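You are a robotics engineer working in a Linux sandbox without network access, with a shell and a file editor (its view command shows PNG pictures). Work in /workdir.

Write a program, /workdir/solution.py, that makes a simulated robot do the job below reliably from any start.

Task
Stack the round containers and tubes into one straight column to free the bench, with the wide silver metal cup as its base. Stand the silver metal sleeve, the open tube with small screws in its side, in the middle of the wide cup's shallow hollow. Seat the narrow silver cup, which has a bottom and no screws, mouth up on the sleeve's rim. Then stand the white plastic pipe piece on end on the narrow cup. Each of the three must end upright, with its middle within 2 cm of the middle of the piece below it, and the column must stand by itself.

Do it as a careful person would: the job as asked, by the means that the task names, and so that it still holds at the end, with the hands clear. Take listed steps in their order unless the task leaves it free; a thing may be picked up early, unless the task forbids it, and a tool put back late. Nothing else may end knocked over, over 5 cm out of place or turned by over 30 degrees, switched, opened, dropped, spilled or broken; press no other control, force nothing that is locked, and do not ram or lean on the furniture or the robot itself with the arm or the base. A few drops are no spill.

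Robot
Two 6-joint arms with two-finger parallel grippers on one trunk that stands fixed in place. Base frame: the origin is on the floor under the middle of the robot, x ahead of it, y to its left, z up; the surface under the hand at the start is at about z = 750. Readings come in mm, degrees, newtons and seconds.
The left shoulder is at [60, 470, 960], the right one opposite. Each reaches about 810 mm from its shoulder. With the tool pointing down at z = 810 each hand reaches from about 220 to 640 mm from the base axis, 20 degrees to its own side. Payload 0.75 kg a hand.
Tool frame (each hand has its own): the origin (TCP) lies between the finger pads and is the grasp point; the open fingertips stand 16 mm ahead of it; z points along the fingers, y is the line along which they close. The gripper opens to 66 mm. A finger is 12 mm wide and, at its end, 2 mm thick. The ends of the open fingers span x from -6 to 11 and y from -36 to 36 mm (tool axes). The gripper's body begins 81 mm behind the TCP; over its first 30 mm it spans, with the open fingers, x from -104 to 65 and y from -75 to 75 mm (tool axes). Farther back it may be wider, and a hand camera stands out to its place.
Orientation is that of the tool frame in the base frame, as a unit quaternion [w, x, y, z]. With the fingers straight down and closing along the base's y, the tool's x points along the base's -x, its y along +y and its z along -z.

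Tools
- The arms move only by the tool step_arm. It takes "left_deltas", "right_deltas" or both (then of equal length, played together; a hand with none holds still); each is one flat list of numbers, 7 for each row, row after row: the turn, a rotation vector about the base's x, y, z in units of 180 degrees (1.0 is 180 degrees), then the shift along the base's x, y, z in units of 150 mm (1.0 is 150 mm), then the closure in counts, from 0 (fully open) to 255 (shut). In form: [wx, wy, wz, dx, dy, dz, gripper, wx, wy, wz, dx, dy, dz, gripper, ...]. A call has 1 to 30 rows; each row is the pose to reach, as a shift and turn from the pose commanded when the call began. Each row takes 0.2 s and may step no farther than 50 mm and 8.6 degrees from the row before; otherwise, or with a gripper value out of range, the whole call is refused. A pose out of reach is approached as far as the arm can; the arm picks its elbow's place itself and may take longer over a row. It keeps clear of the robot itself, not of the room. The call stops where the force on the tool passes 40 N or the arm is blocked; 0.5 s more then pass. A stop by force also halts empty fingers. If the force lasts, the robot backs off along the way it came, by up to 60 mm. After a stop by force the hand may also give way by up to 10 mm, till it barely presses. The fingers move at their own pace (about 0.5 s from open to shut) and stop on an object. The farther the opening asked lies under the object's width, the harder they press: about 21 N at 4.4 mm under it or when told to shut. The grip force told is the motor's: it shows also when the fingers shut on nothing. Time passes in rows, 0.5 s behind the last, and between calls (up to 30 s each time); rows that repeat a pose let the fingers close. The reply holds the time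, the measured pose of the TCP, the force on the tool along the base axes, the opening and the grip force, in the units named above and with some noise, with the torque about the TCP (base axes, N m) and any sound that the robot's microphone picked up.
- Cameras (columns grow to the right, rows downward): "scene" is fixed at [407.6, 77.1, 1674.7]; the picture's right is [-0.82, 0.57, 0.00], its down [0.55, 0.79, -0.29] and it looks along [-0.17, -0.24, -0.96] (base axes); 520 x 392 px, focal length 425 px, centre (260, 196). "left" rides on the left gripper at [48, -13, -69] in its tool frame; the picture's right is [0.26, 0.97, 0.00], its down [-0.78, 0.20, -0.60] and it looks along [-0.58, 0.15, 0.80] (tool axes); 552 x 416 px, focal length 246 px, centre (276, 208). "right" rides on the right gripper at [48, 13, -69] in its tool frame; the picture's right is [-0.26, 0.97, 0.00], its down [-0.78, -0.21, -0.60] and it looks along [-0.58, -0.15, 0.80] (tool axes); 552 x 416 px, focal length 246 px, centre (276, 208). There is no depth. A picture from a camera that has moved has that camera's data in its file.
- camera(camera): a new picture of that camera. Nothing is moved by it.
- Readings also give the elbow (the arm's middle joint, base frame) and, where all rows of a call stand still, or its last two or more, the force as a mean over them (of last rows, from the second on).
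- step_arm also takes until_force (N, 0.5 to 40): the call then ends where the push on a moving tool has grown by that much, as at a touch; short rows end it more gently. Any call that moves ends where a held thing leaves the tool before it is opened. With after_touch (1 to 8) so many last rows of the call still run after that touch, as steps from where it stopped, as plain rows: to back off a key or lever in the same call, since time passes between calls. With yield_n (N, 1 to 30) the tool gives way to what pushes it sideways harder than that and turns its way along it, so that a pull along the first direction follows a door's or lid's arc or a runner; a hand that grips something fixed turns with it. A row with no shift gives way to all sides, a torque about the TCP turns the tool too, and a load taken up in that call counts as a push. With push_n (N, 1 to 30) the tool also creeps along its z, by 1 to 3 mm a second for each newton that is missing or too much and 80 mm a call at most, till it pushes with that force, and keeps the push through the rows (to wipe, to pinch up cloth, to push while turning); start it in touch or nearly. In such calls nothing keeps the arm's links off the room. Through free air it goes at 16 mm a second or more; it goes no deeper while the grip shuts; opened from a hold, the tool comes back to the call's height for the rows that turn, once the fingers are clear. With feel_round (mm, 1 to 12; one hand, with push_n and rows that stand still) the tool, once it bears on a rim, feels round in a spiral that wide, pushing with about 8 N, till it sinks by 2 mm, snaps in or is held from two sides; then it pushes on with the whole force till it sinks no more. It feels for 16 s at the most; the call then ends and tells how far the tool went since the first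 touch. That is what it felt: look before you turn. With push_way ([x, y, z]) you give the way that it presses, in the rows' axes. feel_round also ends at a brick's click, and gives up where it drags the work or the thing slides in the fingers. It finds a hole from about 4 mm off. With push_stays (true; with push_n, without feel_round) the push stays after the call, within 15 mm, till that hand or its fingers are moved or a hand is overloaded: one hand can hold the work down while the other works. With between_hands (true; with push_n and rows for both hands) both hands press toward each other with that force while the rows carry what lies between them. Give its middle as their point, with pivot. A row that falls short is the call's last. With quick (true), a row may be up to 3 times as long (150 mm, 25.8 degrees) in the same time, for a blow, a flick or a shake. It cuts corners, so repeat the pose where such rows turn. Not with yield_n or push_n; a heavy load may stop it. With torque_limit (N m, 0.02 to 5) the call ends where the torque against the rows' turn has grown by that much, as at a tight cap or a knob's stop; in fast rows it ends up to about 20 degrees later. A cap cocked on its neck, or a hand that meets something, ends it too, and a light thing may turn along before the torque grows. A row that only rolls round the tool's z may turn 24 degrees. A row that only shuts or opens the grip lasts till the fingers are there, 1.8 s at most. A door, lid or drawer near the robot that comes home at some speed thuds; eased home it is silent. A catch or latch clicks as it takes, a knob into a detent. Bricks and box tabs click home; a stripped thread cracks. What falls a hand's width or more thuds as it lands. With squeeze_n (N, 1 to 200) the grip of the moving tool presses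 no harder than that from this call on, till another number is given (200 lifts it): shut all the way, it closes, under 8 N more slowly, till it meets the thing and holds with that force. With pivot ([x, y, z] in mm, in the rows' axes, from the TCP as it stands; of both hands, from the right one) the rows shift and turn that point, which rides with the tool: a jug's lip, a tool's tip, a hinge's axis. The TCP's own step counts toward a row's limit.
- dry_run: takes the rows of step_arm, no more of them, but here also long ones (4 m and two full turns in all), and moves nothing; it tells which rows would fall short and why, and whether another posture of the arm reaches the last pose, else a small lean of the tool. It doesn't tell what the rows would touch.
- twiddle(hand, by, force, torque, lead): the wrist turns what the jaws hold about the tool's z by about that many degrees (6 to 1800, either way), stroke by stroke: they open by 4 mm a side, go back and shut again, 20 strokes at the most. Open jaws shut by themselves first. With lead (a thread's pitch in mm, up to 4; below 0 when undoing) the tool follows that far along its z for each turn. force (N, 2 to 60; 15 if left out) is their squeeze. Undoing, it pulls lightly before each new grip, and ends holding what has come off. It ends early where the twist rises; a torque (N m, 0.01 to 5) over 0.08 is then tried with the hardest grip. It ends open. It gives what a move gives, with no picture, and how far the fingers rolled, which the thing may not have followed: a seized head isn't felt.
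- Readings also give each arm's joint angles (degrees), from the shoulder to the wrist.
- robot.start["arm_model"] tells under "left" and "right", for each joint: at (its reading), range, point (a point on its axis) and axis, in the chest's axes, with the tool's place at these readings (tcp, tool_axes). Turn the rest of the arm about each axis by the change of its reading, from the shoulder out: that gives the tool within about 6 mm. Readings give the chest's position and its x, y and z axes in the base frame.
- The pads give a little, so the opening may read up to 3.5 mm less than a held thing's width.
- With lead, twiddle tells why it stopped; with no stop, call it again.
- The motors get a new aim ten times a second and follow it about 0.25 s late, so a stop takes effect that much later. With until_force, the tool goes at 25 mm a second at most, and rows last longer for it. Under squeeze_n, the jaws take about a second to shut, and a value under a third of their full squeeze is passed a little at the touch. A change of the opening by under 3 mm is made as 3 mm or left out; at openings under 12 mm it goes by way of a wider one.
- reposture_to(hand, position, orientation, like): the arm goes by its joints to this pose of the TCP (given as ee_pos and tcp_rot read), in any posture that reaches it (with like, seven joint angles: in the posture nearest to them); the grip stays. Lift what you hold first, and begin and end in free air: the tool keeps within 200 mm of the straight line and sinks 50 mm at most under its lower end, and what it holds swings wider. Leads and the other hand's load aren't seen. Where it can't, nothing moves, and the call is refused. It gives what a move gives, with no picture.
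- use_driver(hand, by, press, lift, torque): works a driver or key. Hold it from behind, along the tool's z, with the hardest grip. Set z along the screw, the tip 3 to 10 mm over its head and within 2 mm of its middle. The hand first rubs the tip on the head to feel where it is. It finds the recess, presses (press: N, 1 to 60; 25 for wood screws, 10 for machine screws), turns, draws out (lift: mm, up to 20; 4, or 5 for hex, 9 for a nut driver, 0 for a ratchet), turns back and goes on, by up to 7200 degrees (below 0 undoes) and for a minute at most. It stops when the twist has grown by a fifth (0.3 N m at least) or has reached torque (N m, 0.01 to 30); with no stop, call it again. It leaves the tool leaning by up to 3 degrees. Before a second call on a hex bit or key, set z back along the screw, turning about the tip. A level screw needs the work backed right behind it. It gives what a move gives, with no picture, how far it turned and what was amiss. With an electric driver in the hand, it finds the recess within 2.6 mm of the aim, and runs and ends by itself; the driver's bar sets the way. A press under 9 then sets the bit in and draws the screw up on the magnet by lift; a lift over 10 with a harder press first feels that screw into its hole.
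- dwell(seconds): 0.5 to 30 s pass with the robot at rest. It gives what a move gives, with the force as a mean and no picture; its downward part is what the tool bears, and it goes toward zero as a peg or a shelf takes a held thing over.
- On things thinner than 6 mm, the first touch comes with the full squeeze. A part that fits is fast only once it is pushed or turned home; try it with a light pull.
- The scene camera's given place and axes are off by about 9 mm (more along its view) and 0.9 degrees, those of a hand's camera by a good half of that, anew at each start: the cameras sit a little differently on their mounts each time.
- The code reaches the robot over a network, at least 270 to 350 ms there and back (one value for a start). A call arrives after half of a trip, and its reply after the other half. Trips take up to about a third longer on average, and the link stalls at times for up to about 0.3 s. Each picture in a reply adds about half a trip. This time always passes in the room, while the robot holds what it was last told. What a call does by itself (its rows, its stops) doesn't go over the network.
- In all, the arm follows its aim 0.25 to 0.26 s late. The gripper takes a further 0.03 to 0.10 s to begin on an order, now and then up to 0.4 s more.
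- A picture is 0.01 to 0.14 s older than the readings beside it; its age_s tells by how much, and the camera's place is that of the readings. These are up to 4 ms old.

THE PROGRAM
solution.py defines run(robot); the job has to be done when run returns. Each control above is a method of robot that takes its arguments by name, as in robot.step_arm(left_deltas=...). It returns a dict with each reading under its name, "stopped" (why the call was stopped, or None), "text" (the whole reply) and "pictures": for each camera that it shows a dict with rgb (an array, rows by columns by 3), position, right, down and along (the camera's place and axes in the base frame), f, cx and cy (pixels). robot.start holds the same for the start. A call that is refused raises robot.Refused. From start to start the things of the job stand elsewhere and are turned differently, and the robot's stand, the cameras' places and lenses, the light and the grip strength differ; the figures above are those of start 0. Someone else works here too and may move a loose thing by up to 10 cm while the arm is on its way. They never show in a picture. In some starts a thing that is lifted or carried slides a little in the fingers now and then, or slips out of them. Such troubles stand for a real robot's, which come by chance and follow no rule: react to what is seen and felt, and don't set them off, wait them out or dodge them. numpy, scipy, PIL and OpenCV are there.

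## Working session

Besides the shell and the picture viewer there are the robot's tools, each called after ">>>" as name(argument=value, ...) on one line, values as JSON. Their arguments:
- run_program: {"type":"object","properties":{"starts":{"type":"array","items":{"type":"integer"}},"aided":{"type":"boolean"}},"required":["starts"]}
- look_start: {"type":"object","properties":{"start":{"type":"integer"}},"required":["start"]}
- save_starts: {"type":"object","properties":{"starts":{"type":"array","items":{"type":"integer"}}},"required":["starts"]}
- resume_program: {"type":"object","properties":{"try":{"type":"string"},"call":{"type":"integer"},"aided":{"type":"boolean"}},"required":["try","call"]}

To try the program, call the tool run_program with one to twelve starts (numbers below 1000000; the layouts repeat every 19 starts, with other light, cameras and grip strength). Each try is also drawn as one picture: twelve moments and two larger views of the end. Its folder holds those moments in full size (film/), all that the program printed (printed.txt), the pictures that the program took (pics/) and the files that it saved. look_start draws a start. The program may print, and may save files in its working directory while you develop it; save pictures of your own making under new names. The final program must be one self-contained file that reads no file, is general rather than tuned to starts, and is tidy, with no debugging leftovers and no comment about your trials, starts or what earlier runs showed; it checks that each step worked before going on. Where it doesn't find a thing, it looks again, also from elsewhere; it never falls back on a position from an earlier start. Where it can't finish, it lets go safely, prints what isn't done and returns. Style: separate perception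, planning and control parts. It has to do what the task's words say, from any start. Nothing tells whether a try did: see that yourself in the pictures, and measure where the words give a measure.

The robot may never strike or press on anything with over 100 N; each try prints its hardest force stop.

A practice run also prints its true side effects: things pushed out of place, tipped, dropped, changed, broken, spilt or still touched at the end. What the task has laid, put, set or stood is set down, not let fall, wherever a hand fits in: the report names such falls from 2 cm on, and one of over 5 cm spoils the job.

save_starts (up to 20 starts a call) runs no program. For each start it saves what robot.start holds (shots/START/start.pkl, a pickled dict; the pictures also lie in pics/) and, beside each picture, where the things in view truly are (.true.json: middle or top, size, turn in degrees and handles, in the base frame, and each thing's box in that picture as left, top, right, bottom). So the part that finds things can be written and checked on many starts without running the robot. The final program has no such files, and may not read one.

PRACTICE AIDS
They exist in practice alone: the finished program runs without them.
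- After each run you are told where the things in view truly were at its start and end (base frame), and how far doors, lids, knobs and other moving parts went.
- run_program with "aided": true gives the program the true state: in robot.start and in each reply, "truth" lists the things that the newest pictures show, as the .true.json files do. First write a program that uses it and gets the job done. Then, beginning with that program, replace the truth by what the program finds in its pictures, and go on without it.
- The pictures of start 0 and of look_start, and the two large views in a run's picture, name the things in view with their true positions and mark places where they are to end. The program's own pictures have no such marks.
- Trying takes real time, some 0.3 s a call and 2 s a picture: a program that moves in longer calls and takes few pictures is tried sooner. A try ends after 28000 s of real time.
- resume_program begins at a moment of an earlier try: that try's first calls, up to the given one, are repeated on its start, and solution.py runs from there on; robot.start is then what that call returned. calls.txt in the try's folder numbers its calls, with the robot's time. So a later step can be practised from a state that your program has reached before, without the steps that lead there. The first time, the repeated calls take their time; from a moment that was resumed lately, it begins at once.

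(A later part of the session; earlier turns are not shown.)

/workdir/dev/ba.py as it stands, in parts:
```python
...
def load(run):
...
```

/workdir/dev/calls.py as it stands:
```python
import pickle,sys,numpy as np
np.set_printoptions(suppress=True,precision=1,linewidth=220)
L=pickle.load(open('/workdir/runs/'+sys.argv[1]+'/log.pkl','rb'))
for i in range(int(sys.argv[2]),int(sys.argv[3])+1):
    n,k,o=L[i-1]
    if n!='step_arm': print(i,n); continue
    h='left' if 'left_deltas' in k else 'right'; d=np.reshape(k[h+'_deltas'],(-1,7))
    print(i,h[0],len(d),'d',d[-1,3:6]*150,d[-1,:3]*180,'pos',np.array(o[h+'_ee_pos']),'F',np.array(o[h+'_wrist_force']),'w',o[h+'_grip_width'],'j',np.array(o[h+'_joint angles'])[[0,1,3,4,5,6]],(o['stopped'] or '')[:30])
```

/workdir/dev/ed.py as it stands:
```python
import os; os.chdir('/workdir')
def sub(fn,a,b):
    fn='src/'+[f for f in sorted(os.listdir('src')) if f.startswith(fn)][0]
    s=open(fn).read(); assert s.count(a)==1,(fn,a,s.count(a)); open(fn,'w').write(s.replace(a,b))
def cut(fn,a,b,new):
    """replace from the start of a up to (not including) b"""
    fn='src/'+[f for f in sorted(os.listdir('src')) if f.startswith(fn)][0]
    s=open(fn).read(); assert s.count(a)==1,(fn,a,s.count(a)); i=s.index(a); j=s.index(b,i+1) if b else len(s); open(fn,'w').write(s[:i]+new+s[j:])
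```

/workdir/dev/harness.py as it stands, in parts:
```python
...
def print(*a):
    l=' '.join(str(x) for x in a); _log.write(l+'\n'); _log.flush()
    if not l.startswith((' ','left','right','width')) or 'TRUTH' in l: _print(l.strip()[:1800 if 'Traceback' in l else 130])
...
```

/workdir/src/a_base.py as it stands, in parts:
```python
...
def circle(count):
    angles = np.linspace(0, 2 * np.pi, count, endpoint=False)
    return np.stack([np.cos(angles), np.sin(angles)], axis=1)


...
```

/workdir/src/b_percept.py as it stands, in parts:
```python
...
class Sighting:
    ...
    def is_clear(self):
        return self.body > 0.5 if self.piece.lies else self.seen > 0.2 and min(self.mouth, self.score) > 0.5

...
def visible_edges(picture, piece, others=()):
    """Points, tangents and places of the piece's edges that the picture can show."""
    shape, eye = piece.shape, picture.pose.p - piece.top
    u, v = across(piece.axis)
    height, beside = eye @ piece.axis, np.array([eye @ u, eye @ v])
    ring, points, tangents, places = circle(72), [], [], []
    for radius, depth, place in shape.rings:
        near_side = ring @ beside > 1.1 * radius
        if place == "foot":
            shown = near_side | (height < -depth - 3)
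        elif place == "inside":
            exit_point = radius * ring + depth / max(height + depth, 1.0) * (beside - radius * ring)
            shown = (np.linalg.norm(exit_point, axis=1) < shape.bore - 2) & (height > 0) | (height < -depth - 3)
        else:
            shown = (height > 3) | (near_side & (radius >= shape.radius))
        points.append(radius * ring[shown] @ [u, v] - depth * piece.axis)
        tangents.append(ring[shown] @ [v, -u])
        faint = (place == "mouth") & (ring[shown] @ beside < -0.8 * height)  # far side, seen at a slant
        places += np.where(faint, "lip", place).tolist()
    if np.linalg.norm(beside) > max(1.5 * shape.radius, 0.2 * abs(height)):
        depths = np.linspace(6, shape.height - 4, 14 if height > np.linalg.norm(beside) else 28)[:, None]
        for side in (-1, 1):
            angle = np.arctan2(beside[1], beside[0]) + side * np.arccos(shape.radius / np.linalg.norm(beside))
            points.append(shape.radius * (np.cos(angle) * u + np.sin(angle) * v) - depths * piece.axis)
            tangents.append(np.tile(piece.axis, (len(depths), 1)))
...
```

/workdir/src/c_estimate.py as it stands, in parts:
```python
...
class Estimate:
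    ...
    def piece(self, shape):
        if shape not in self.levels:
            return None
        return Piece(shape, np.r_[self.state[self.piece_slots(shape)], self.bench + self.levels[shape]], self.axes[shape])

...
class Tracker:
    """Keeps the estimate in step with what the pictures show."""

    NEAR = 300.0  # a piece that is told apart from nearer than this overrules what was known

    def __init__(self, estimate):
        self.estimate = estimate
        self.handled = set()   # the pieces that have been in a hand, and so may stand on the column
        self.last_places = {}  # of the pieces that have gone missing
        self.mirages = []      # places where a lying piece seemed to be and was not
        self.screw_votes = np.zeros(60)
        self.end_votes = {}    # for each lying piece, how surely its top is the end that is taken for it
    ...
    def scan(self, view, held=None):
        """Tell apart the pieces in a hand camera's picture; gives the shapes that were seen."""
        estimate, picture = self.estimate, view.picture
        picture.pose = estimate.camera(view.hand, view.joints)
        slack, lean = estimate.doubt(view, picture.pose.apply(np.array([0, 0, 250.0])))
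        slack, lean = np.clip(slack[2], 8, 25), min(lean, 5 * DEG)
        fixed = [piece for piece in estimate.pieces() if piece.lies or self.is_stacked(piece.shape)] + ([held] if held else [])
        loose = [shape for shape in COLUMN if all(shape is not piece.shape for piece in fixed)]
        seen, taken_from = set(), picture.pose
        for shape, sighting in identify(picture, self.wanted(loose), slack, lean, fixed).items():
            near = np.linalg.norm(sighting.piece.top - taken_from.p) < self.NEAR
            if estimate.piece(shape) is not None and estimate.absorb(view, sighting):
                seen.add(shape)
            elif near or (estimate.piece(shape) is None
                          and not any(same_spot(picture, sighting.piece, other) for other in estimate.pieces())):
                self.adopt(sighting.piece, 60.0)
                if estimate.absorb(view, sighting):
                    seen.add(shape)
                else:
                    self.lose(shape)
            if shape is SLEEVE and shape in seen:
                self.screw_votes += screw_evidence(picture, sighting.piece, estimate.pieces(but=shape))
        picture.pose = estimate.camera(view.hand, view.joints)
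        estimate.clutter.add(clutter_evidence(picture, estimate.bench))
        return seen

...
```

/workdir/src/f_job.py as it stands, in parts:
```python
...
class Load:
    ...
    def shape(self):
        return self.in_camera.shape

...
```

View /workdir/dev/m.png

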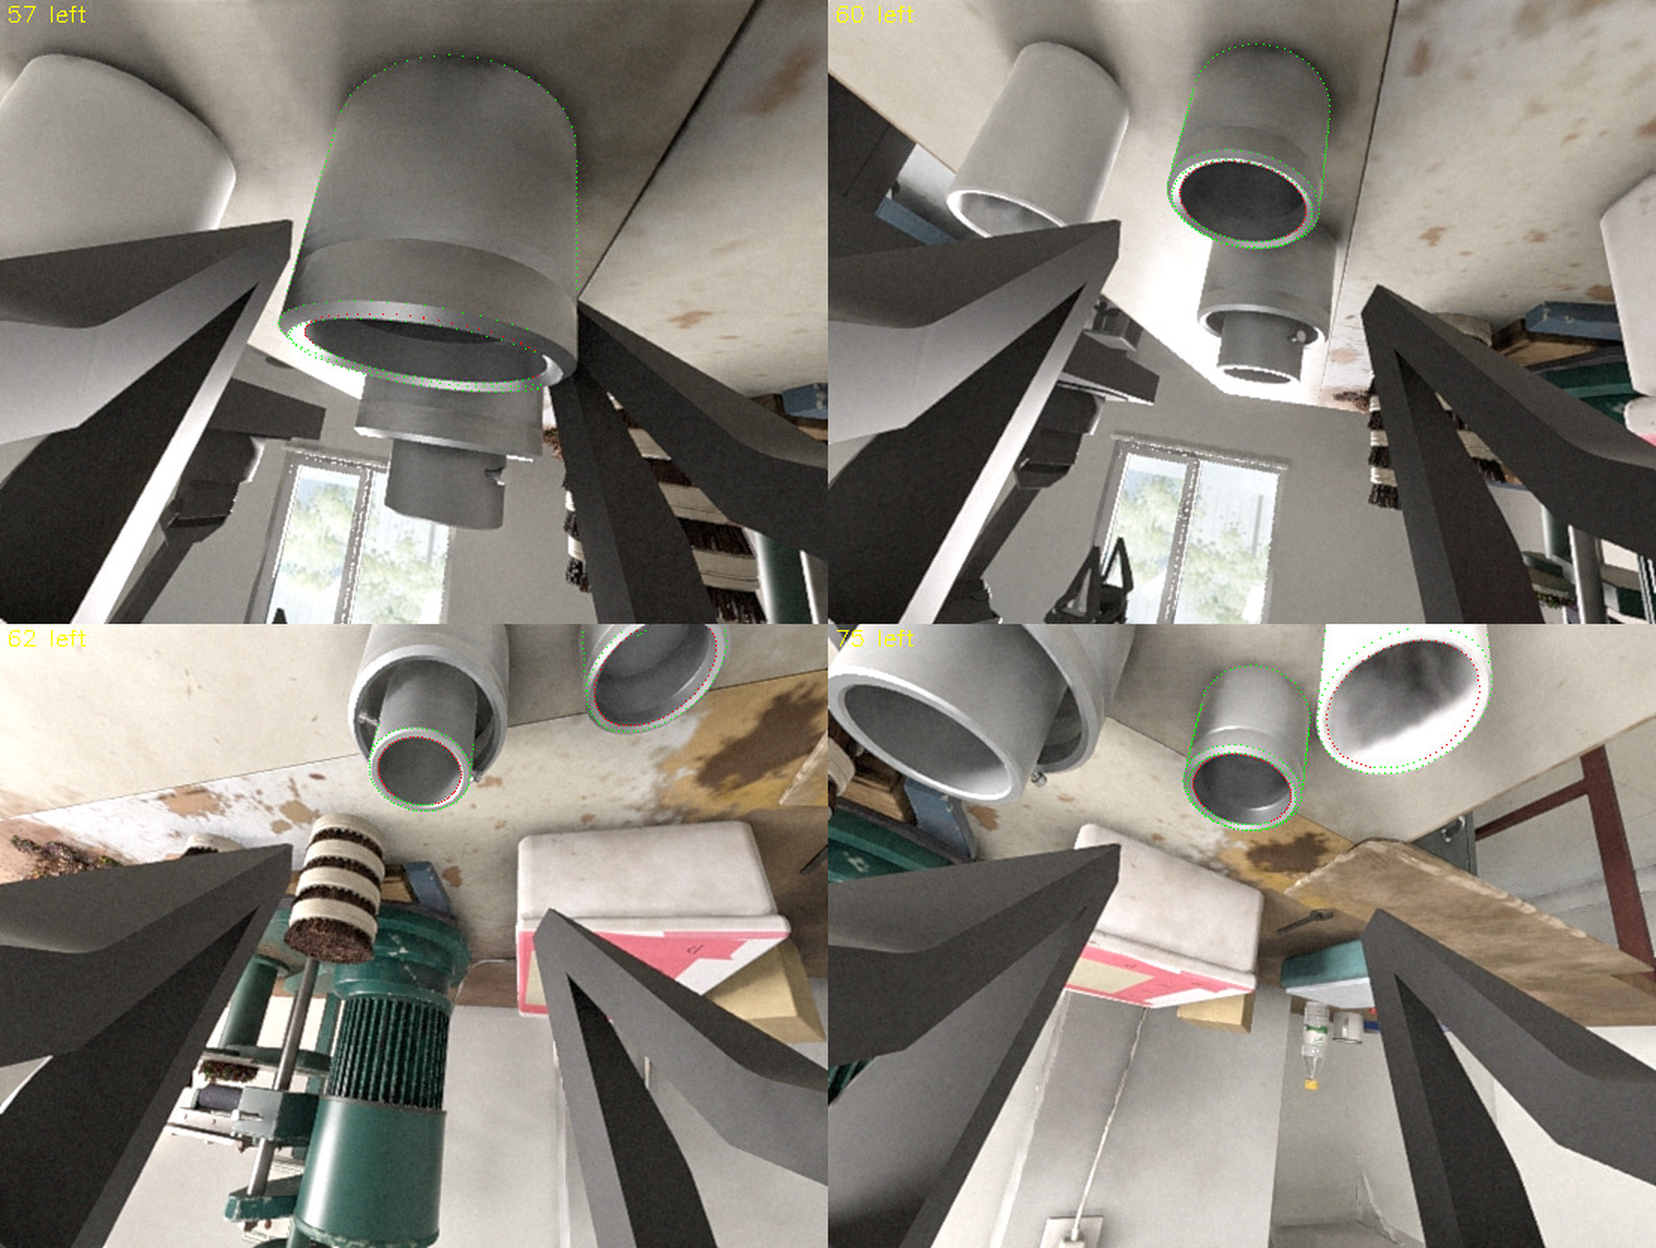

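```bash
cd /workdir; export OMP_NUM_THREADS=1 OPENBLAS_NUM_THREADS=1; python - <<'E'
exec(open('/workdir/dev/ed.py').read())
sub('b','''        points.append(radius * ring[shown] @ [u, v] - depth * piece.axis)
''','''        behind_crest = (place == "mouth") & ((ring @ beside - radius) * (depth - crest[1]) > height * (crest[0] - radius))
        radii, depths = np.where(behind_crest[shown, None], crest, (radius, depth)).T[..., None]
        points.append(radii * ring[shown] @ [u, v] - depths * piece.axis)
''')
sub('b','''    ring, points, tangents, places = circle(72), [], [], []
''','''    crest = min(shape.rings, key=lambda ring: ring[1])[:2]
    ring, points, tangents, places = circle(72), [], [], []
''')
sub('b','''self.seen > 0.2 and min(self.mouth, self.score) > 0.5''','''self.seen > 0.2 and self.mouth > 0.35 and self.score > 0.5''')
sub('c','''            near = np.linalg.norm(sighting.piece.top - taken_from.p) < self.NEAR
''','''            sure = np.linalg.norm(sighting.piece.top - taken_from.p) < self.NEAR and sighting.seen > 0.9 and sighting.body > 0.55
''')
sub('c','''            elif near or (''','''            elif sure or (''')
sub('c','''# a piece that is told apart from nearer than this overrules what was known''','''# a piece that is seen whole from nearer than this overrules what was known''')
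E
sed -n '/^   \[100\]/,/^   \[120\]/p' runs/018_start7/log.txt | grep -v "slack 1.5" | cut -c1-170; python dev/calls.py 018_start7 104 118; for s in 0 4 5; do grep -A0 -E "entry|lower" runs/018_start$s/log.txt | tail -6; done
```

```text
   [100] settle l err [ 0.1  -0.38  0.16] lead [-1.  1. -1. -1. -1. -1.]
   [102] settle l err [ 0.18 -0.65  1.23] lead [-1.  1. -1. -1. -1.  1.]
   [103] fit pipe piece d=81 slack 4.0 top [315.76 157.93 823.66] shift [ 0.05 -0.1  -0.3 ] axis [ 0.09 -0.1  57.3 ] m0.63 b0.74 seen0.93
      absorb pipe piece True [ 0.05 -0.1  -0.3 ] [0.1  0.09] chi2 0.4 -> [315.6  158.08 823.92]
width 48.2 held [ 0.84  0.   -3.59] [-0.34 -0.   -0.94]
   [108] fit narrow cup d=164 slack 4.1 top [343.72 -48.47 898.97] shift [0.45 0.5  0.05] axis [ 0.08 -0.05 57.3 ] m0.99 b0.83 seen1.00
      absorb narrow cup True [0.45 0.5  0.05] [0.05 0.08] chi2 0.2 -> [343.23 -48.89 898.92]
   [110] settle l err [-0.87 -1.49 -2.26] lead [ 1. -1.  1. -1. -1.  1.]
   [111] settle l err [-1.7   0.09 -1.16] lead [-1. -1.  1.  1.  1. -1.]
   [112] settle l err [-0.06  0.42 -0.36] lead [-1.    0.76 -1.    1.    1.   -1.  ]
   [113] fit narrow cup d=141 slack 4.0 top [343.51 -49.77 899.89] shift [ 0.28 -0.88  0.97] axis [ 0.06  0.28 57.3 ] m0.99 b0.84 seen0.50
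      absorb narrow cup True [ 0.28 -0.88  0.97] [-0.28  0.06] chi2 1.4 -> [342.99 -48.75 898.85]
   [113] settle l err [ 0.16  0.64 -1.02] lead [-1.    0.76 -1.    1.    1.   -1.  ]
   entry 3.882285676537811 [ 1.81 -2.48  5.27]
   entry -1.2940952255126037 [ 0.16 -0.27 -0.74]
   entry -6.4704761275630185 [-1.34  1.33 -4.96]
   [117] TRUTH moved metal sleeve [337.0, -49.0, 817.0] [339.0, -52.0, 819.0] tilt 6
   [117] TRUTH moved narrow metal cup [335.0, -46.0, 874.0] [341.0, -53.0, 877.0] tilt 6
   entry -14.470476127563018 [ 1.94 -1.51 -4.27]
Looking again: the pipe piece caught on the rim.
   [121] fit narrow cup d=164 slack 8.1 top [347.17 -52.   898.43] shift [ 4.18 -3.25 -0.42] axis [-0.08  0.05 57.3 ] m0.99 b0.82 seen1.00
      absorb narrow cup True [ 4.18 -3.25 -0.42] [-0.05 -0.08] chi2 2.8 -> [346.67 -51.68 898.9 ]
   [123] STOPPED stopped in row 3 (left hand): the force on the tool passed its limit at 40 N (the readings are from after the stop); the commanded pose is now the measur
Looking again: the left arm was stopped: stopped in row 3 (left hand): the force on the tool passed its limit at 40 N (the readings are from after the stop); the commande
   [126] fit narrow cup d=158 slack 4.0 top [346.11 -51.75 898.36] shift [-0.56 -0.07 -0.53] axis [ 0.14 -0.03 57.3 ] m0.99 b0.80 seen1.00
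      absorb narrow cup True [-0.56 -0.07 -0.53] [0.03 0.14] chi2 0.5 -> [346.66 -51.7  898.91]
   [128] STOPPED stopped in row 3 (left hand): the force on the tool passed its limit at 40 N (the readings are from after the stop); the commanded pose is now the measur
Looking again: the left arm was stopped: stopped in row 3 (left hand): the force on the tool passed its limit at 40 N (the readings are from after the stop); the commande
   [131] fit narrow cup d=161 slack 4.0 top [346.69 -51.79 898.87] shift [ 0.03 -0.09 -0.04] axis [ 0.12  0.08 57.3 ] m0.99 b0.79 seen1.00
      absorb narrow cup True [ 0.03 -0.09 -0.04] [-0.08  0.12] chi2 0.1 -> [346.7  -51.7  898.92]
   [133] STOPPED stopped in row 4 (left hand): the force on the tool passed its limit at 40 N (the readings are from after the stop); the commanded pose is now the measur
Looking again: the left arm was stopped: stopped in row 4 (left hand): the force on the tool passed its limit at 40 N (the readings are from after the stop); the commande
   [136] fit narrow cup d=159 slack 4.0 top [346.69 -51.86 898.73] shift [-0.01 -0.17 -0.19] axis [-0.03  0.09 57.3 ] m0.99 b0.82 seen1.00
      absorb narrow cup True [-0.01 -0.17 -0.19] [-0.09 -0.03] chi2 0.1 -> [346.69 -51.67 898.92]
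   [138] settle l err [-2.07 -0.34 -0.62] lead [ 1. -1.  1.  1. -1. -1.]
   [139] settle l err [-0.97  0.02  0.05] lead [-1.    0.85 -1.    1.    1.   -1.  ]
   [140] fit narrow cup d=146 slack 4.0 top [346.83 -52.35 899.27] shift [ 0.15 -0.67  0.34] axis [ 0.24 -0.06 57.3 ] m1.00 b0.80 seen0.49
      absorb narrow cup True [ 0.15 -0.67  0.34] [0.06 0.24] chi2 0.7 -> [346.56 -51.65 898.89]
   [140] settle l err [-0.73  0.08 -0.17] lead [-1.    0.85 -1.    1.    1.   -1.  ]
   [141] settle l err [1.18 1.03 0.45] lead [-0.59  1.   -1.   -1.    0.96 -0.35]
   [142] settle l err [-0.16 -0.24  0.19] lead [ 1.    1.   -1.    1.    0.89 -1.  ]
   entry 3.882285676537811 [ 2.13 -3.18  3.43]
   entry -1.2940952255126037 [-0.04  1.46  1.43]
   entry -6.4704761275630185 [-0.74  2.49 -5.52]
   [146] TRUTH moved metal sleeve [337.0, -50.0, 817.0] [339.0, -53.0, 819.0] tilt 6
   [146] TRUTH moved narrow metal cup [340.0, -49.0, 874.0] [345.0, -58.0, 876.0] tilt 6
   entry -14.470476127563018 [ 3.06 -3.12 -4.45]
Looking again: the pipe piece caught on the rim.
   [147] TRUTH moved metal sleeve [339.0, -53.0, 819.0] [337.0, -50.0, 817.0] tilt 0
   seat [315.71 158.02 748.89] -40.66748932006005 0.0
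   [152] settle l err [-0.99 -0.05  1.47] lead [ 1.  1.  1. -1. -1. -1.]
   lower [ 0.52  1.68 -0.28] [-0.26 -0.27] [ 2.4 -3.   6. ]
   [158] fit pipe piece d=155 slack 8.8 top [316.6  159.6  822.74] shift [ 0.37 -0.11 -1.15] axis [ 0.01 -0.5  57.29] m0.76 b0.83 seen1.00
      absorb pipe piece True [ 0.37 -0.11 -1.15] [0.5  0.01] chi2 1.2 -> [316.7  159.16 823.81]
   [160] fit narrow cup d=219 slack 8.8 top [351.1  -56.62 900.06] shift [ 4.59 -4.92  1.26] axis [ 0.57  0.14 57.29] m0.77 b0.84 seen1.00
      absorb narrow cup True [ 4.59 -4.92  1.25] [-0.14  0.57] chi2 6.0 -> [350.55 -56.1  898.76]
   [162] identify pipe piece d=240 [317.08 159.92 822.24] [ 0.   -0.01  1.  ] m0.89 b0.89 seen1.00 ('off', array([ 3.94,  1.12, -2.26]))
      absorb pipe piece True [ 0.86  0.5  -1.52] [0.32 0.22] chi2 1.2 -> [316.6  159.09 823.72]
left 20.0 -20.473066642567122 False 1.217541158059937 None 7.280582579053908
   [164] identify pipe piece d=154 [316.35 158.45 823.33] [ 0. -0.  1.] m0.83 b0.82 seen1.00 ('off', array([ 3.31, -0.44, -1.17]))
      absorb pipe piece True [-0.25 -0.65 -0.38] [0.18 0.08] chi2 1.2 -> [316.59 158.83 823.66]
left 20.0 -20.498487077368985 False 1.2278145501081688 None 7.280582579053908
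   [165] settle l err [-1.65  1.23 -0.13] lead [-1.  1.  1. -1. -1.  1.]
   [166] settle l err [-1.   -0.09 -0.52] lead [-1.    1.   -1.    0.97 -1.   -1.  ]
   [167] fit pipe piece d=128 slack 4.0 top [316.86 159.08 823.48] shift [ 0.27  0.25 -0.18] axis [ 0.15 -0.16 57.3 ] m0.70 b0.78 seen1.00
      absorb pipe piece True [ 0.27  0.25 -0.18] [0.16 0.15] chi2 0.6 -> [316.67 158.83 823.68]
   [168] settle l err [0.6  0.64 0.94] lead [-1.  1. -1. -1. -1.  1.]
   [169] fit pipe piece d=107 slack 4.0 top [316.55 158.78 823.82] shift [-0.12 -0.04  0.14] axis [ 0.08 -0.13 57.3 ] m0.63 b0.80 seen1.00
      absorb pipe piece True [-0.12 -0.04  0.14] [0.13 0.08] chi2 0.2 -> [316.7  158.78 823.72]
   [169] settle l err [0.35 0.55 2.67] lead [-1.  1. -1. -1. -1.  1.]
   [170] settle l err [ 0.11  0.36 -0.03] lead [ 1.  1. -1. -1. -1.  1.]
   [172] settle l err [ 0.69 -0.67  0.01] lead [-1.  1. -1. -1. -1.  1.]
   [173] fit pipe piece d=80 slack 4.0 top [316.54 158.88 823.62] shift [-0.16  0.1  -0.09] axis [ 0.17 -0.05 57.3 ] m0.72 b0.73 seen0.92
      absorb pipe piece True [-0.16  0.1  -0.09] [0.05 0.17] chi2 0.3 -> [316.68 158.8  823.77]
width 47.8 held [ 0.52  0.   -5.11] [-0.34  0.   -0.94]
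   [178] fit narrow cup d=163 slack 4.1 top [351.14 -57.09 899.5 ] shift [ 0.31 -0.17  0.73] axis [ 0.1   0.03 57.3 ] m0.99 b0.82 seen1.00
      absorb narrow cup True [ 0.31 -0.17  0.73] [-0.03  0.1 ] chi2 0.3 -> [350.95 -56.98 898.75]
   [180] settle l err [-0.49 -1.1  -1.14] lead [ 0.65 -1.    1.    1.   -1.    0.85]
   [181] settle l err [0.68 0.99 1.07] lead [-1.   -1.    1.   -0.7  -1.    0.47]
   [182] settle l err [0.48 0.77 1.4 ] lead [ 1.    0.91 -1.   -1.    1.    1.  ]
   [183] fit narrow cup d=141 slack 4.0 top [351.2  -57.59 899.68] shift [ 0.25 -0.61  0.93] axis [ 0.15  0.35 57.29] m0.99 b0.87 seen0.51
      absorb narrow cup True [ 0.25 -0.61  0.93] [-0.35  0.15] chi2 1.2 -> [350.89 -56.9  898.73]
   [183] settle l err [0.56 0.44 1.02] lead [ 1.    0.91 -1.   -1.    1.    1.  ]
   [184] settle l err [-0.2   0.69  0.56] lead [ 1.  1.  1. -1. -1.  1.]
   [185] settle l err [-0.31 -0.79 -1.06] lead [ 1.    1.   -0.78  0.31 -1.    0.49]
   [186] settle l err [-0.42 -0.97 -0.7 ] lead [-1.   -0.82 -1.    1.    1.   -1.  ]
   [187] settle l err [-1.62  0.43 -0.11] lead [-1. -1.  1.  1.  1. -1.]
   entry 3.882285676537811 [ 2.54 -2.85  6.08]
   entry -1.2940952255126037 [ 0.82 -0.25 -2.08]
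   entry -6.4704761275630185 [-1.55  1.27 -4.36]
   entry -14.470476127563018 [ -0.56   1.65 -16.28]
   [192] settle l err [ 0.67 -0.2   0.54] lead [-1.  1.  1.  1. -1.  1.]
   lower [ 0.27 -1.01 -0.25] [ 0.3 -0.3] [ 3.2 -5.8  9.4]
   [198] fit pipe piece d=157 slack 9.5 top [351.95 -57.76 926.56] shift [ 0.79  0.16 -1.17] axis [ 0.33 -0.36 57.29] m0.97 b0.70 seen1.00
      absorb pipe piece True [ 0.79  0.16 -1.17] [0.36 0.33] chi2 0.9 -> [351.71 -58.01 927.74]
The sleeve stands 1 mm from the middle of the wide cup.
The narrow cup stands 11 mm from the middle of the sleeve.
The pipe piece stands 1 mm from the middle of the narrow cup.
calls 199 clock 380.0 cpu 42
104 l 3 d [0. 0. 0.] [0. 0. 0.] pos [313.1 151.9 822.3] F [-4.6  4.7  5.2] w 48.2 j [ 57.6  16.9 120.6 -27.3  28.1  55.4] 
105 l 6 d [ 1.4 -0.6 41.7] [-1.1 -0.9  0.2] pos [311.8 154.  849.3] F [ -1.5   1.6 -11.4] w 48.2 j [ 57.5  12.8 120.  -23.6  32.4  51.1] 
106 camera
107 l 20 d [  65.5 -157.1  129.9] [  3.6   0.1 -38.7] pos [380.7  -7.7 988. ] F [-16.7  20.8  -7.4] w 48.2 j [56.3 31.7 59.8 -0.5 68.8 -6.7] 
108 camera
109 l 9 d [-44.9 -45.6   2.3] [-0.4 -0.5 -0.1] pos [338.5 -51.8 991.5] F [-3.4  8.9  0.2] w 48.2 j [62.8 35.7 52.4 -2.7 72.  -0.3] 
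110 l 15 d [-11.2  13.    7.3] [-15.2  -7.7  -1.5] pos [327.8 -42.8 978.9] F [ 11.5 -21.5   1.2] w 48.2 j [63.3 23.  80.5 -3.6 41.5  0.8] 
111 l 2 d [2.  3.5 1.2] [0.2 0.4 0. ] pos [327.  -41.2 980. ] F [  9.5 -21.7   1.2] w 48.2 j [63.2 22.6 81.  -3.5 41.4  0.6] 
112 l 2 d [  3.6  -3.6 -13.8] [ 1.   0.8 -0. ] pos [328.7 -40.8 980.7] F [-8.  13.6 -4.3] w 48.2 j [62.9 22.6 80.9 -2.6 41.4 -0.1] 
113 camera
114 l 5 d [ -3.6   0.8 -14.4] [ 0.7 -0.2 -0.6] pos [328.3 -40.7 975.7] F [ 2.9 -4.   6.7] w 48.2 j [62.9 22.6 82.  -2.8 39.8 -0.6] 
115 l 5 d [-2.4  3.8 16.8] [-1.9 -0.7  0.3] pos [326.6 -38.9 969.8] F [ 12.4 -20.2   1. ] w 48.2 j [63.  22.6 83.2 -3.  38.9 -0.3] 
116 l 5 d [  3.9  -1.7 -23.7] [2.9 2.1 0.7] pos [326.8 -38.  965.8] F [-8.3 17.6 -4. ] w 48.2 j [62.8 23.2 82.6 -2.2 40.1 -0.3] 
117 l 30 d [  8.6 -15.7  -6.5] [12.7  5.3  0.7] pos [338.7 -54.4 968.4] F [-11.2  21.3   0.6] w 48.2 j [63.  35.2 58.1 -3.2 65.5 -0.1] 
118 l 5 d [-1.   2.7 49.5] [-2.3 -1.2  0.2] pos [337.2 -52.6 988.7] F [-3.5  7.8 -9.7] w 48.2 j [63.1 35.3 53.7 -3.2 70.7  0. ] 
   entry 3.882285676537811 [1.81 2.32 4.48]
   entry -1.2940952255126037 [ 0.2   0.02 -0.91]
   entry -6.4704761275630185 [-1.31 -0.94 -5.98]
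   entry -14.470476127563018 [ -0.99  -1.31 -15.84]
--
   lower [-0.65 -0.74  1.18] [-0.36 -0.14] [2.2 2.4 6.7]
   entry -1.2940952255126037 [-0.6   1.37  0.04]
   entry -6.4704761275630185 [-0.44 -0.83 -4.44]
--
   entry -14.470476127563018 [ -1.81   1.14 -16.43]
--
   lower [ 1.57 -2.39  0.33] [-0.14  0.77] [  4.1 -12.2  11.7]
   entry 3.882285676537811 [1.01 1.74 1.69]
   entry -1.2940952255126037 [-0.35 -0.24  0.29]
   entry -6.4704761275630185 [-1.08 -1.13 -7.61]
   entry -14.470476127563018 [ -0.42  -0.53 -13.36]
--
   lower [ 0.25 -0.5  -0.38] [-0.02 -0.06] [ 4.6  6.8 13. ]
```

```bash
cd /workdir; ls runs/018_start7/pics | wc -l; ls runs/018_start7/pics | sed -n 1,12p; sed -n 108,122p runs/018_start7/calls.txt | cut -c1-150; ls runs/018_start7 | head -80 | tr '\n' ' '; python - <<'E'
import pickle
L=pickle.load(open('/workdir/runs/018_start7/log.pkl','rb'))
print(L[116][2].keys()); print(L[116][2]['text'][:1500])
E
```

```text
132
000_left.json
000_left.png
000_right.json
000_right.png
000_scene.json
000_scene.png
001_scene.json
001_scene.png
005_right.json
005_right.png
006_scene.json
006_scene.png
108 195.4 s camera
109 198.8 s step_arm
110 202.7 s step_arm
111 203.9 s step_arm
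112 205.2 s step_arm
113 205.7 s camera
114 208.2 s step_arm
115 210.2 s step_arm
116 212.1 s step_arm
117 219.0 s step_arm
118 220.8 s step_arm
119 221.3 s camera
120 224.2 s step_arm
121 224.7 s camera
122 228.1 s step_arm
calls.txt film film.png log.pkl log.txt ov_004.jpg ov_007.jpg ov_009.jpg ov_011.jpg ov_013.jpg ov_016.jpg ov_018.jpg ov_020.jpg ov_022.jpg ov_025.jpg ov_027.jpg ov_035.jpg ov_038.jpg ov_040.jpg ov_044.jpg ov_053.jpg ov_057.jpg ov_060.jpg ov_062.jpg ov_064.jpg ov_067.jpg ov_069.jpg ov_073.jpg ov_076.jpg ov_078.jpg ov_082.jpg ov_084.jpg ov_088.jpg ov_090.jpg ov_092.jpg ov_094.jpg ov_096.jpg ov_099.jpg ov_103.jpg ov_106.jpg ov_108.jpg ov_113.jpg ov_119.jpg ov_121.jpg ov_124.jpg ov_126.jpg ov_129.jpg ov_131.jpg ov_134.jpg ov_136.jpg ov_140.jpg ov_148.jpg ov_151.jpg ov_154.jpg ov_158.jpg ov_160.jpg ov_162.jpg ov_164.jpg ov_167.jpg ov_169.jpg ov_173.jpg ov_176.jpg ov_178.jpg ov_183.jpg ov_194.jpg ov_198.jpg pics printed.txt solution.py views.pkl dict_keys(['stopped', 'text', 'clock', 'left_ee_pos', 'left_tcp_rot', 'left_wrist_force', 'left_torque', 'left_grip_width', 'left_gripper_force', 'left_joint angles', 'left_elbow', 'right_ee_pos', 'right_tcp_rot', 'right_wrist_force', 'right_torque', 'right_grip_width', 'right_gripper_force', 'right_joint angles', 'right_elbow', "left joints allow a turn about the tool's z of", 'chest position', 'chest axes'])
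clock: 219.0
left_ee_pos: [338.7, -54.4, 968.4]
left_tcp_rot: [0.172, 0.519, 0.834, -0.074]
left_wrist_force: [-11.2, 21.3, 0.6]
left_torque: [-0.46, -0.19, -0.04]
left_grip_width: 48.2
left_gripper_force: 32.4
left_joint angles: [63.0, 35.2, 0.0, 58.1, -3.2, 65.5, -0.1]
left_elbow: [160.9, 273.1, 1171.0]
right_ee_pos: [244.1, -399.0, 1062.7]
right_tcp_rot: [-0.004, 0.012, 1.0, 0.002]
right_wrist_force: [0.7, 0.4, -0.2]
right_torque: [0.02, 0.02, 0.0]
right_grip_width: 65.5
right_gripper_force: 0.0
right_joint angles: [20.7, -30.6, 0.0, 118.0, 0.4, 93.0, 22.0]
right_elbow: [-34.9, -505.9, 1248.9]
left joints allow a turn about the tool's z of: [170.0, -170.0]
chest position: [-0.2, 0.1, 959.9]
chest axes: [[1.0, 0.0, 0.0001], [0.0, 1.0, 0.0], [-0.0001, 0.0, 1.0]]
```

```bash
cd /workdir && wc -l src/*.py && cat dev/build.sh && cat src/a_base.py
```

```text
  196 src/a_base.py
  433 src/b_percept.py
  340 src/c_estimate.py
  335 src/d_plan.py
  141 src/e_arm.py
  376 src/f_job.py
 1821 total
#!/bin/bash
# build.sh dev [extra.py] | final
cd /workdir
if [ "$1" = final ]; then cat src/*.py | grep -v '# DEV$' > solution.py; else cat src/*.py $2 dev/harness.py > solution.py; fi
python -m py_compile solution.py && wc -l solution.py
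"""Stack the sleeve, the narrow cup and the pipe piece on the wide cup.

The file has four parts: perception (what a picture shows), estimation (where the
pieces and the hands really are), planning (which hand takes a piece, and how) and
control (moving the arms and doing the job).  Lengths are in mm, angles in radians.
"""
from contextlib import suppress
from dataclasses import dataclass, replace
from functools import partial
from itertools import islice, product

import cv2
import numpy as np
from scipy.spatial.transform import Rotation

UP = np.array([0.0, 0.0, 1.0])
DEG = np.pi / 180
BENCH_Z = 750.0
BENCH_AREA = ((140.0, 640.0), (-460.0, 380.0))  # x and y range searched for the pieces
OPEN_WIDTH = 66.0
HANDS = ("left", "right")


class Trouble(Exception):
    """A step did not work."""
    weight = 1


class Setback(Trouble):
    """A trouble that is unlikely to go away at the next try."""
    weight = 8


# ======================================================================================
# Geometry
# ======================================================================================

def unit(v):
    return v / np.linalg.norm(v, axis=-1, keepdims=True)


def turn(rotvec):
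    return cv2.Rodrigues(np.asarray(rotvec, float))[0]


def turn_between(start, end):
    """The rotation vector that takes orientation `start` to `end`."""
    return Rotation.from_matrix(end @ start.T).as_rotvec()


def angle_between(a, b):
    return float(np.arctan2(np.linalg.norm(np.cross(a, b)), a @ b))


def apart(a, b):
    """The distance between two points, seen from above."""
    return float(np.linalg.norm((a - b)[:2]))


def forward(heading):
    return np.array([np.cos(heading), np.sin(heading), 0.0])


def heading_of(direction):
    return float(np.arctan2(direction[1], direction[0]))


def circle(count):
    angles = np.linspace(0, 2 * np.pi, count, endpoint=False)
    return np.stack([np.cos(angles), np.sin(angles)], axis=1)


def across(axis):
    """Two unit vectors square to `axis` and to each other."""
    first = unit(np.cross([0.0, 1.0, 0.0] if abs(axis[2]) > 0.7 else UP, axis))
    return first, np.cross(axis, first)


def orthonormal(columns):
    u, _, vt = np.linalg.svd(np.array(columns, float).T)
    return u @ vt


@dataclass(frozen=True)
class Pose:
    R: np.ndarray
    p: np.ndarray

    def __matmul__(self, other):
        return Pose(self.R @ other.R, self.apply(other.p))

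    def apply(self, points):
        return points @ self.R.T + self.p

    def inverse(self):
        return Pose(self.R.T, -self.R.T @ self.p)

    def shifted(self, shift):
        return Pose(self.R, self.p + shift)

    def distance(self, other):
        """The length of the way to another pose; a turn counts as the arc that it makes at 250 mm."""
        return max(np.linalg.norm(other.p - self.p), 250 * np.linalg.norm(turn_between(self.R, other.R)))

    def toward(self, other, share):
        return Pose(turn(share * turn_between(self.R, other.R)) @ self.R,
                    self.p + share * (other.p - self.p))


@dataclass(frozen=True)
class Shape:
    """A round piece.  `rings` are its visible circles as (radius, depth under the top, place)."""
    name: str
    height: float
    radius: float
    bore: float
    floor: float  # depth of the hollow; the whole height for an open tube
    rings: tuple


WIDE_CUP = Shape("wide cup", 66.0, 45.5, 39.2, 30.0,
                 ((39.2, 0.0, "mouth"), (42.4, -2.0, "rim"), (45.5, 0.0, "rim"), (45.5, 65.0, "foot")))
SLEEVE = Shape("sleeve", 62.0, 28.0, 22.9, 62.0,
               ((22.9, 0.5, "mouth"), (28.0, 0.5, "rim"), (22.9, 61.0, "inside"), (28.0, 61.0, "foot")))
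NARROW_CUP = Shape("narrow cup", 52.0, 31.0, 25.8, 46.0,
                   ((25.8, -0.4, "mouth"), (28.4, -2.2, "rim"), (31.0, -0.4, "rim"), (31.0, 51.0, "foot")))
PIPE = Shape("pipe piece", 75.0, 25.0, 21.9, 75.0,
             ((21.9, 0.0, "mouth"), (25.0, 0.0, "rim"), (21.9, 74.0, "inside"), (25.0, 74.0, "foot")))
SCREW_DEPTH, SCREW_REACH = 22.0, 43.0  # of the sleeve's two opposite screws, from its top and axis

COLUMN = (WIDE_CUP, SLEEVE, NARROW_CUP, PIPE)
BELOW = dict(zip(COLUMN[1:], COLUMN))


def sinks(shape):
    """How far the piece goes into the one below it: to the floor where it fits the hollow."""
    return BELOW[shape].floor if shape.radius < BELOW[shape].bore else 0.0


def column_level(shape):
    """The height of the piece's top over the bench, once it is in the column."""
    return shape.height + (column_level(BELOW[shape]) - sinks(shape) if shape in BELOW else 0.0)


@dataclass(frozen=True)
class Piece:
    """A shape at a place: `top` is the middle of its mouth, `axis` points out of the mouth."""
    shape: Shape
    top: np.ndarray
    axis: np.ndarray

    @property
    def foot(self):
        return self.top - self.shape.height * self.axis

    @property
    def middle(self):
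        return self.top - self.shape.height / 2 * self.axis

    @property
    def lies(self):
        return bool(abs(self.axis[2]) < 0.5)

    @property
    def flipped(self):
        return Piece(self.shape, self.foot, -self.axis)

    @property
    def outline(self):
        """Points round both ends."""
        ring = self.shape.radius * circle(16) @ across(self.axis)
        return np.vstack([self.top + ring, self.foot + ring])

    @property
    def spread(self):
        """How far it reaches out from its middle, seen from above."""
        radius = SCREW_REACH if self.shape is SLEEVE else self.shape.radius
        return float(np.hypot(radius, self.shape.height / 2)) if self.lies else radius

    def moved(self, pose):
        return Piece(self.shape, pose.apply(self.top), pose.R @ self.axis)

    def hides(self, points, eye):
        """Which of `points` this piece, taken as solid, hides from `eye`."""
        samples = points[:, None] + np.geomspace(0.01, 1.0, 40)[:, None] * (eye - points)[:, None]
        return (self.distance(samples) < 1.0).any(axis=1)

    def distance(self, points):
        """Distance of `points` from the solid piece; negative inside it."""
        offset = points - self.middle
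        along = offset @ self.axis
        radial = np.sqrt(np.maximum((offset ** 2).sum(-1) - along ** 2, 0)) - self.shape.radius
        axial = np.abs(along) - self.shape.height / 2
        return np.hypot(np.maximum(radial, 0), np.maximum(axial, 0)) + np.minimum(np.maximum(radial, axial), 0)
```

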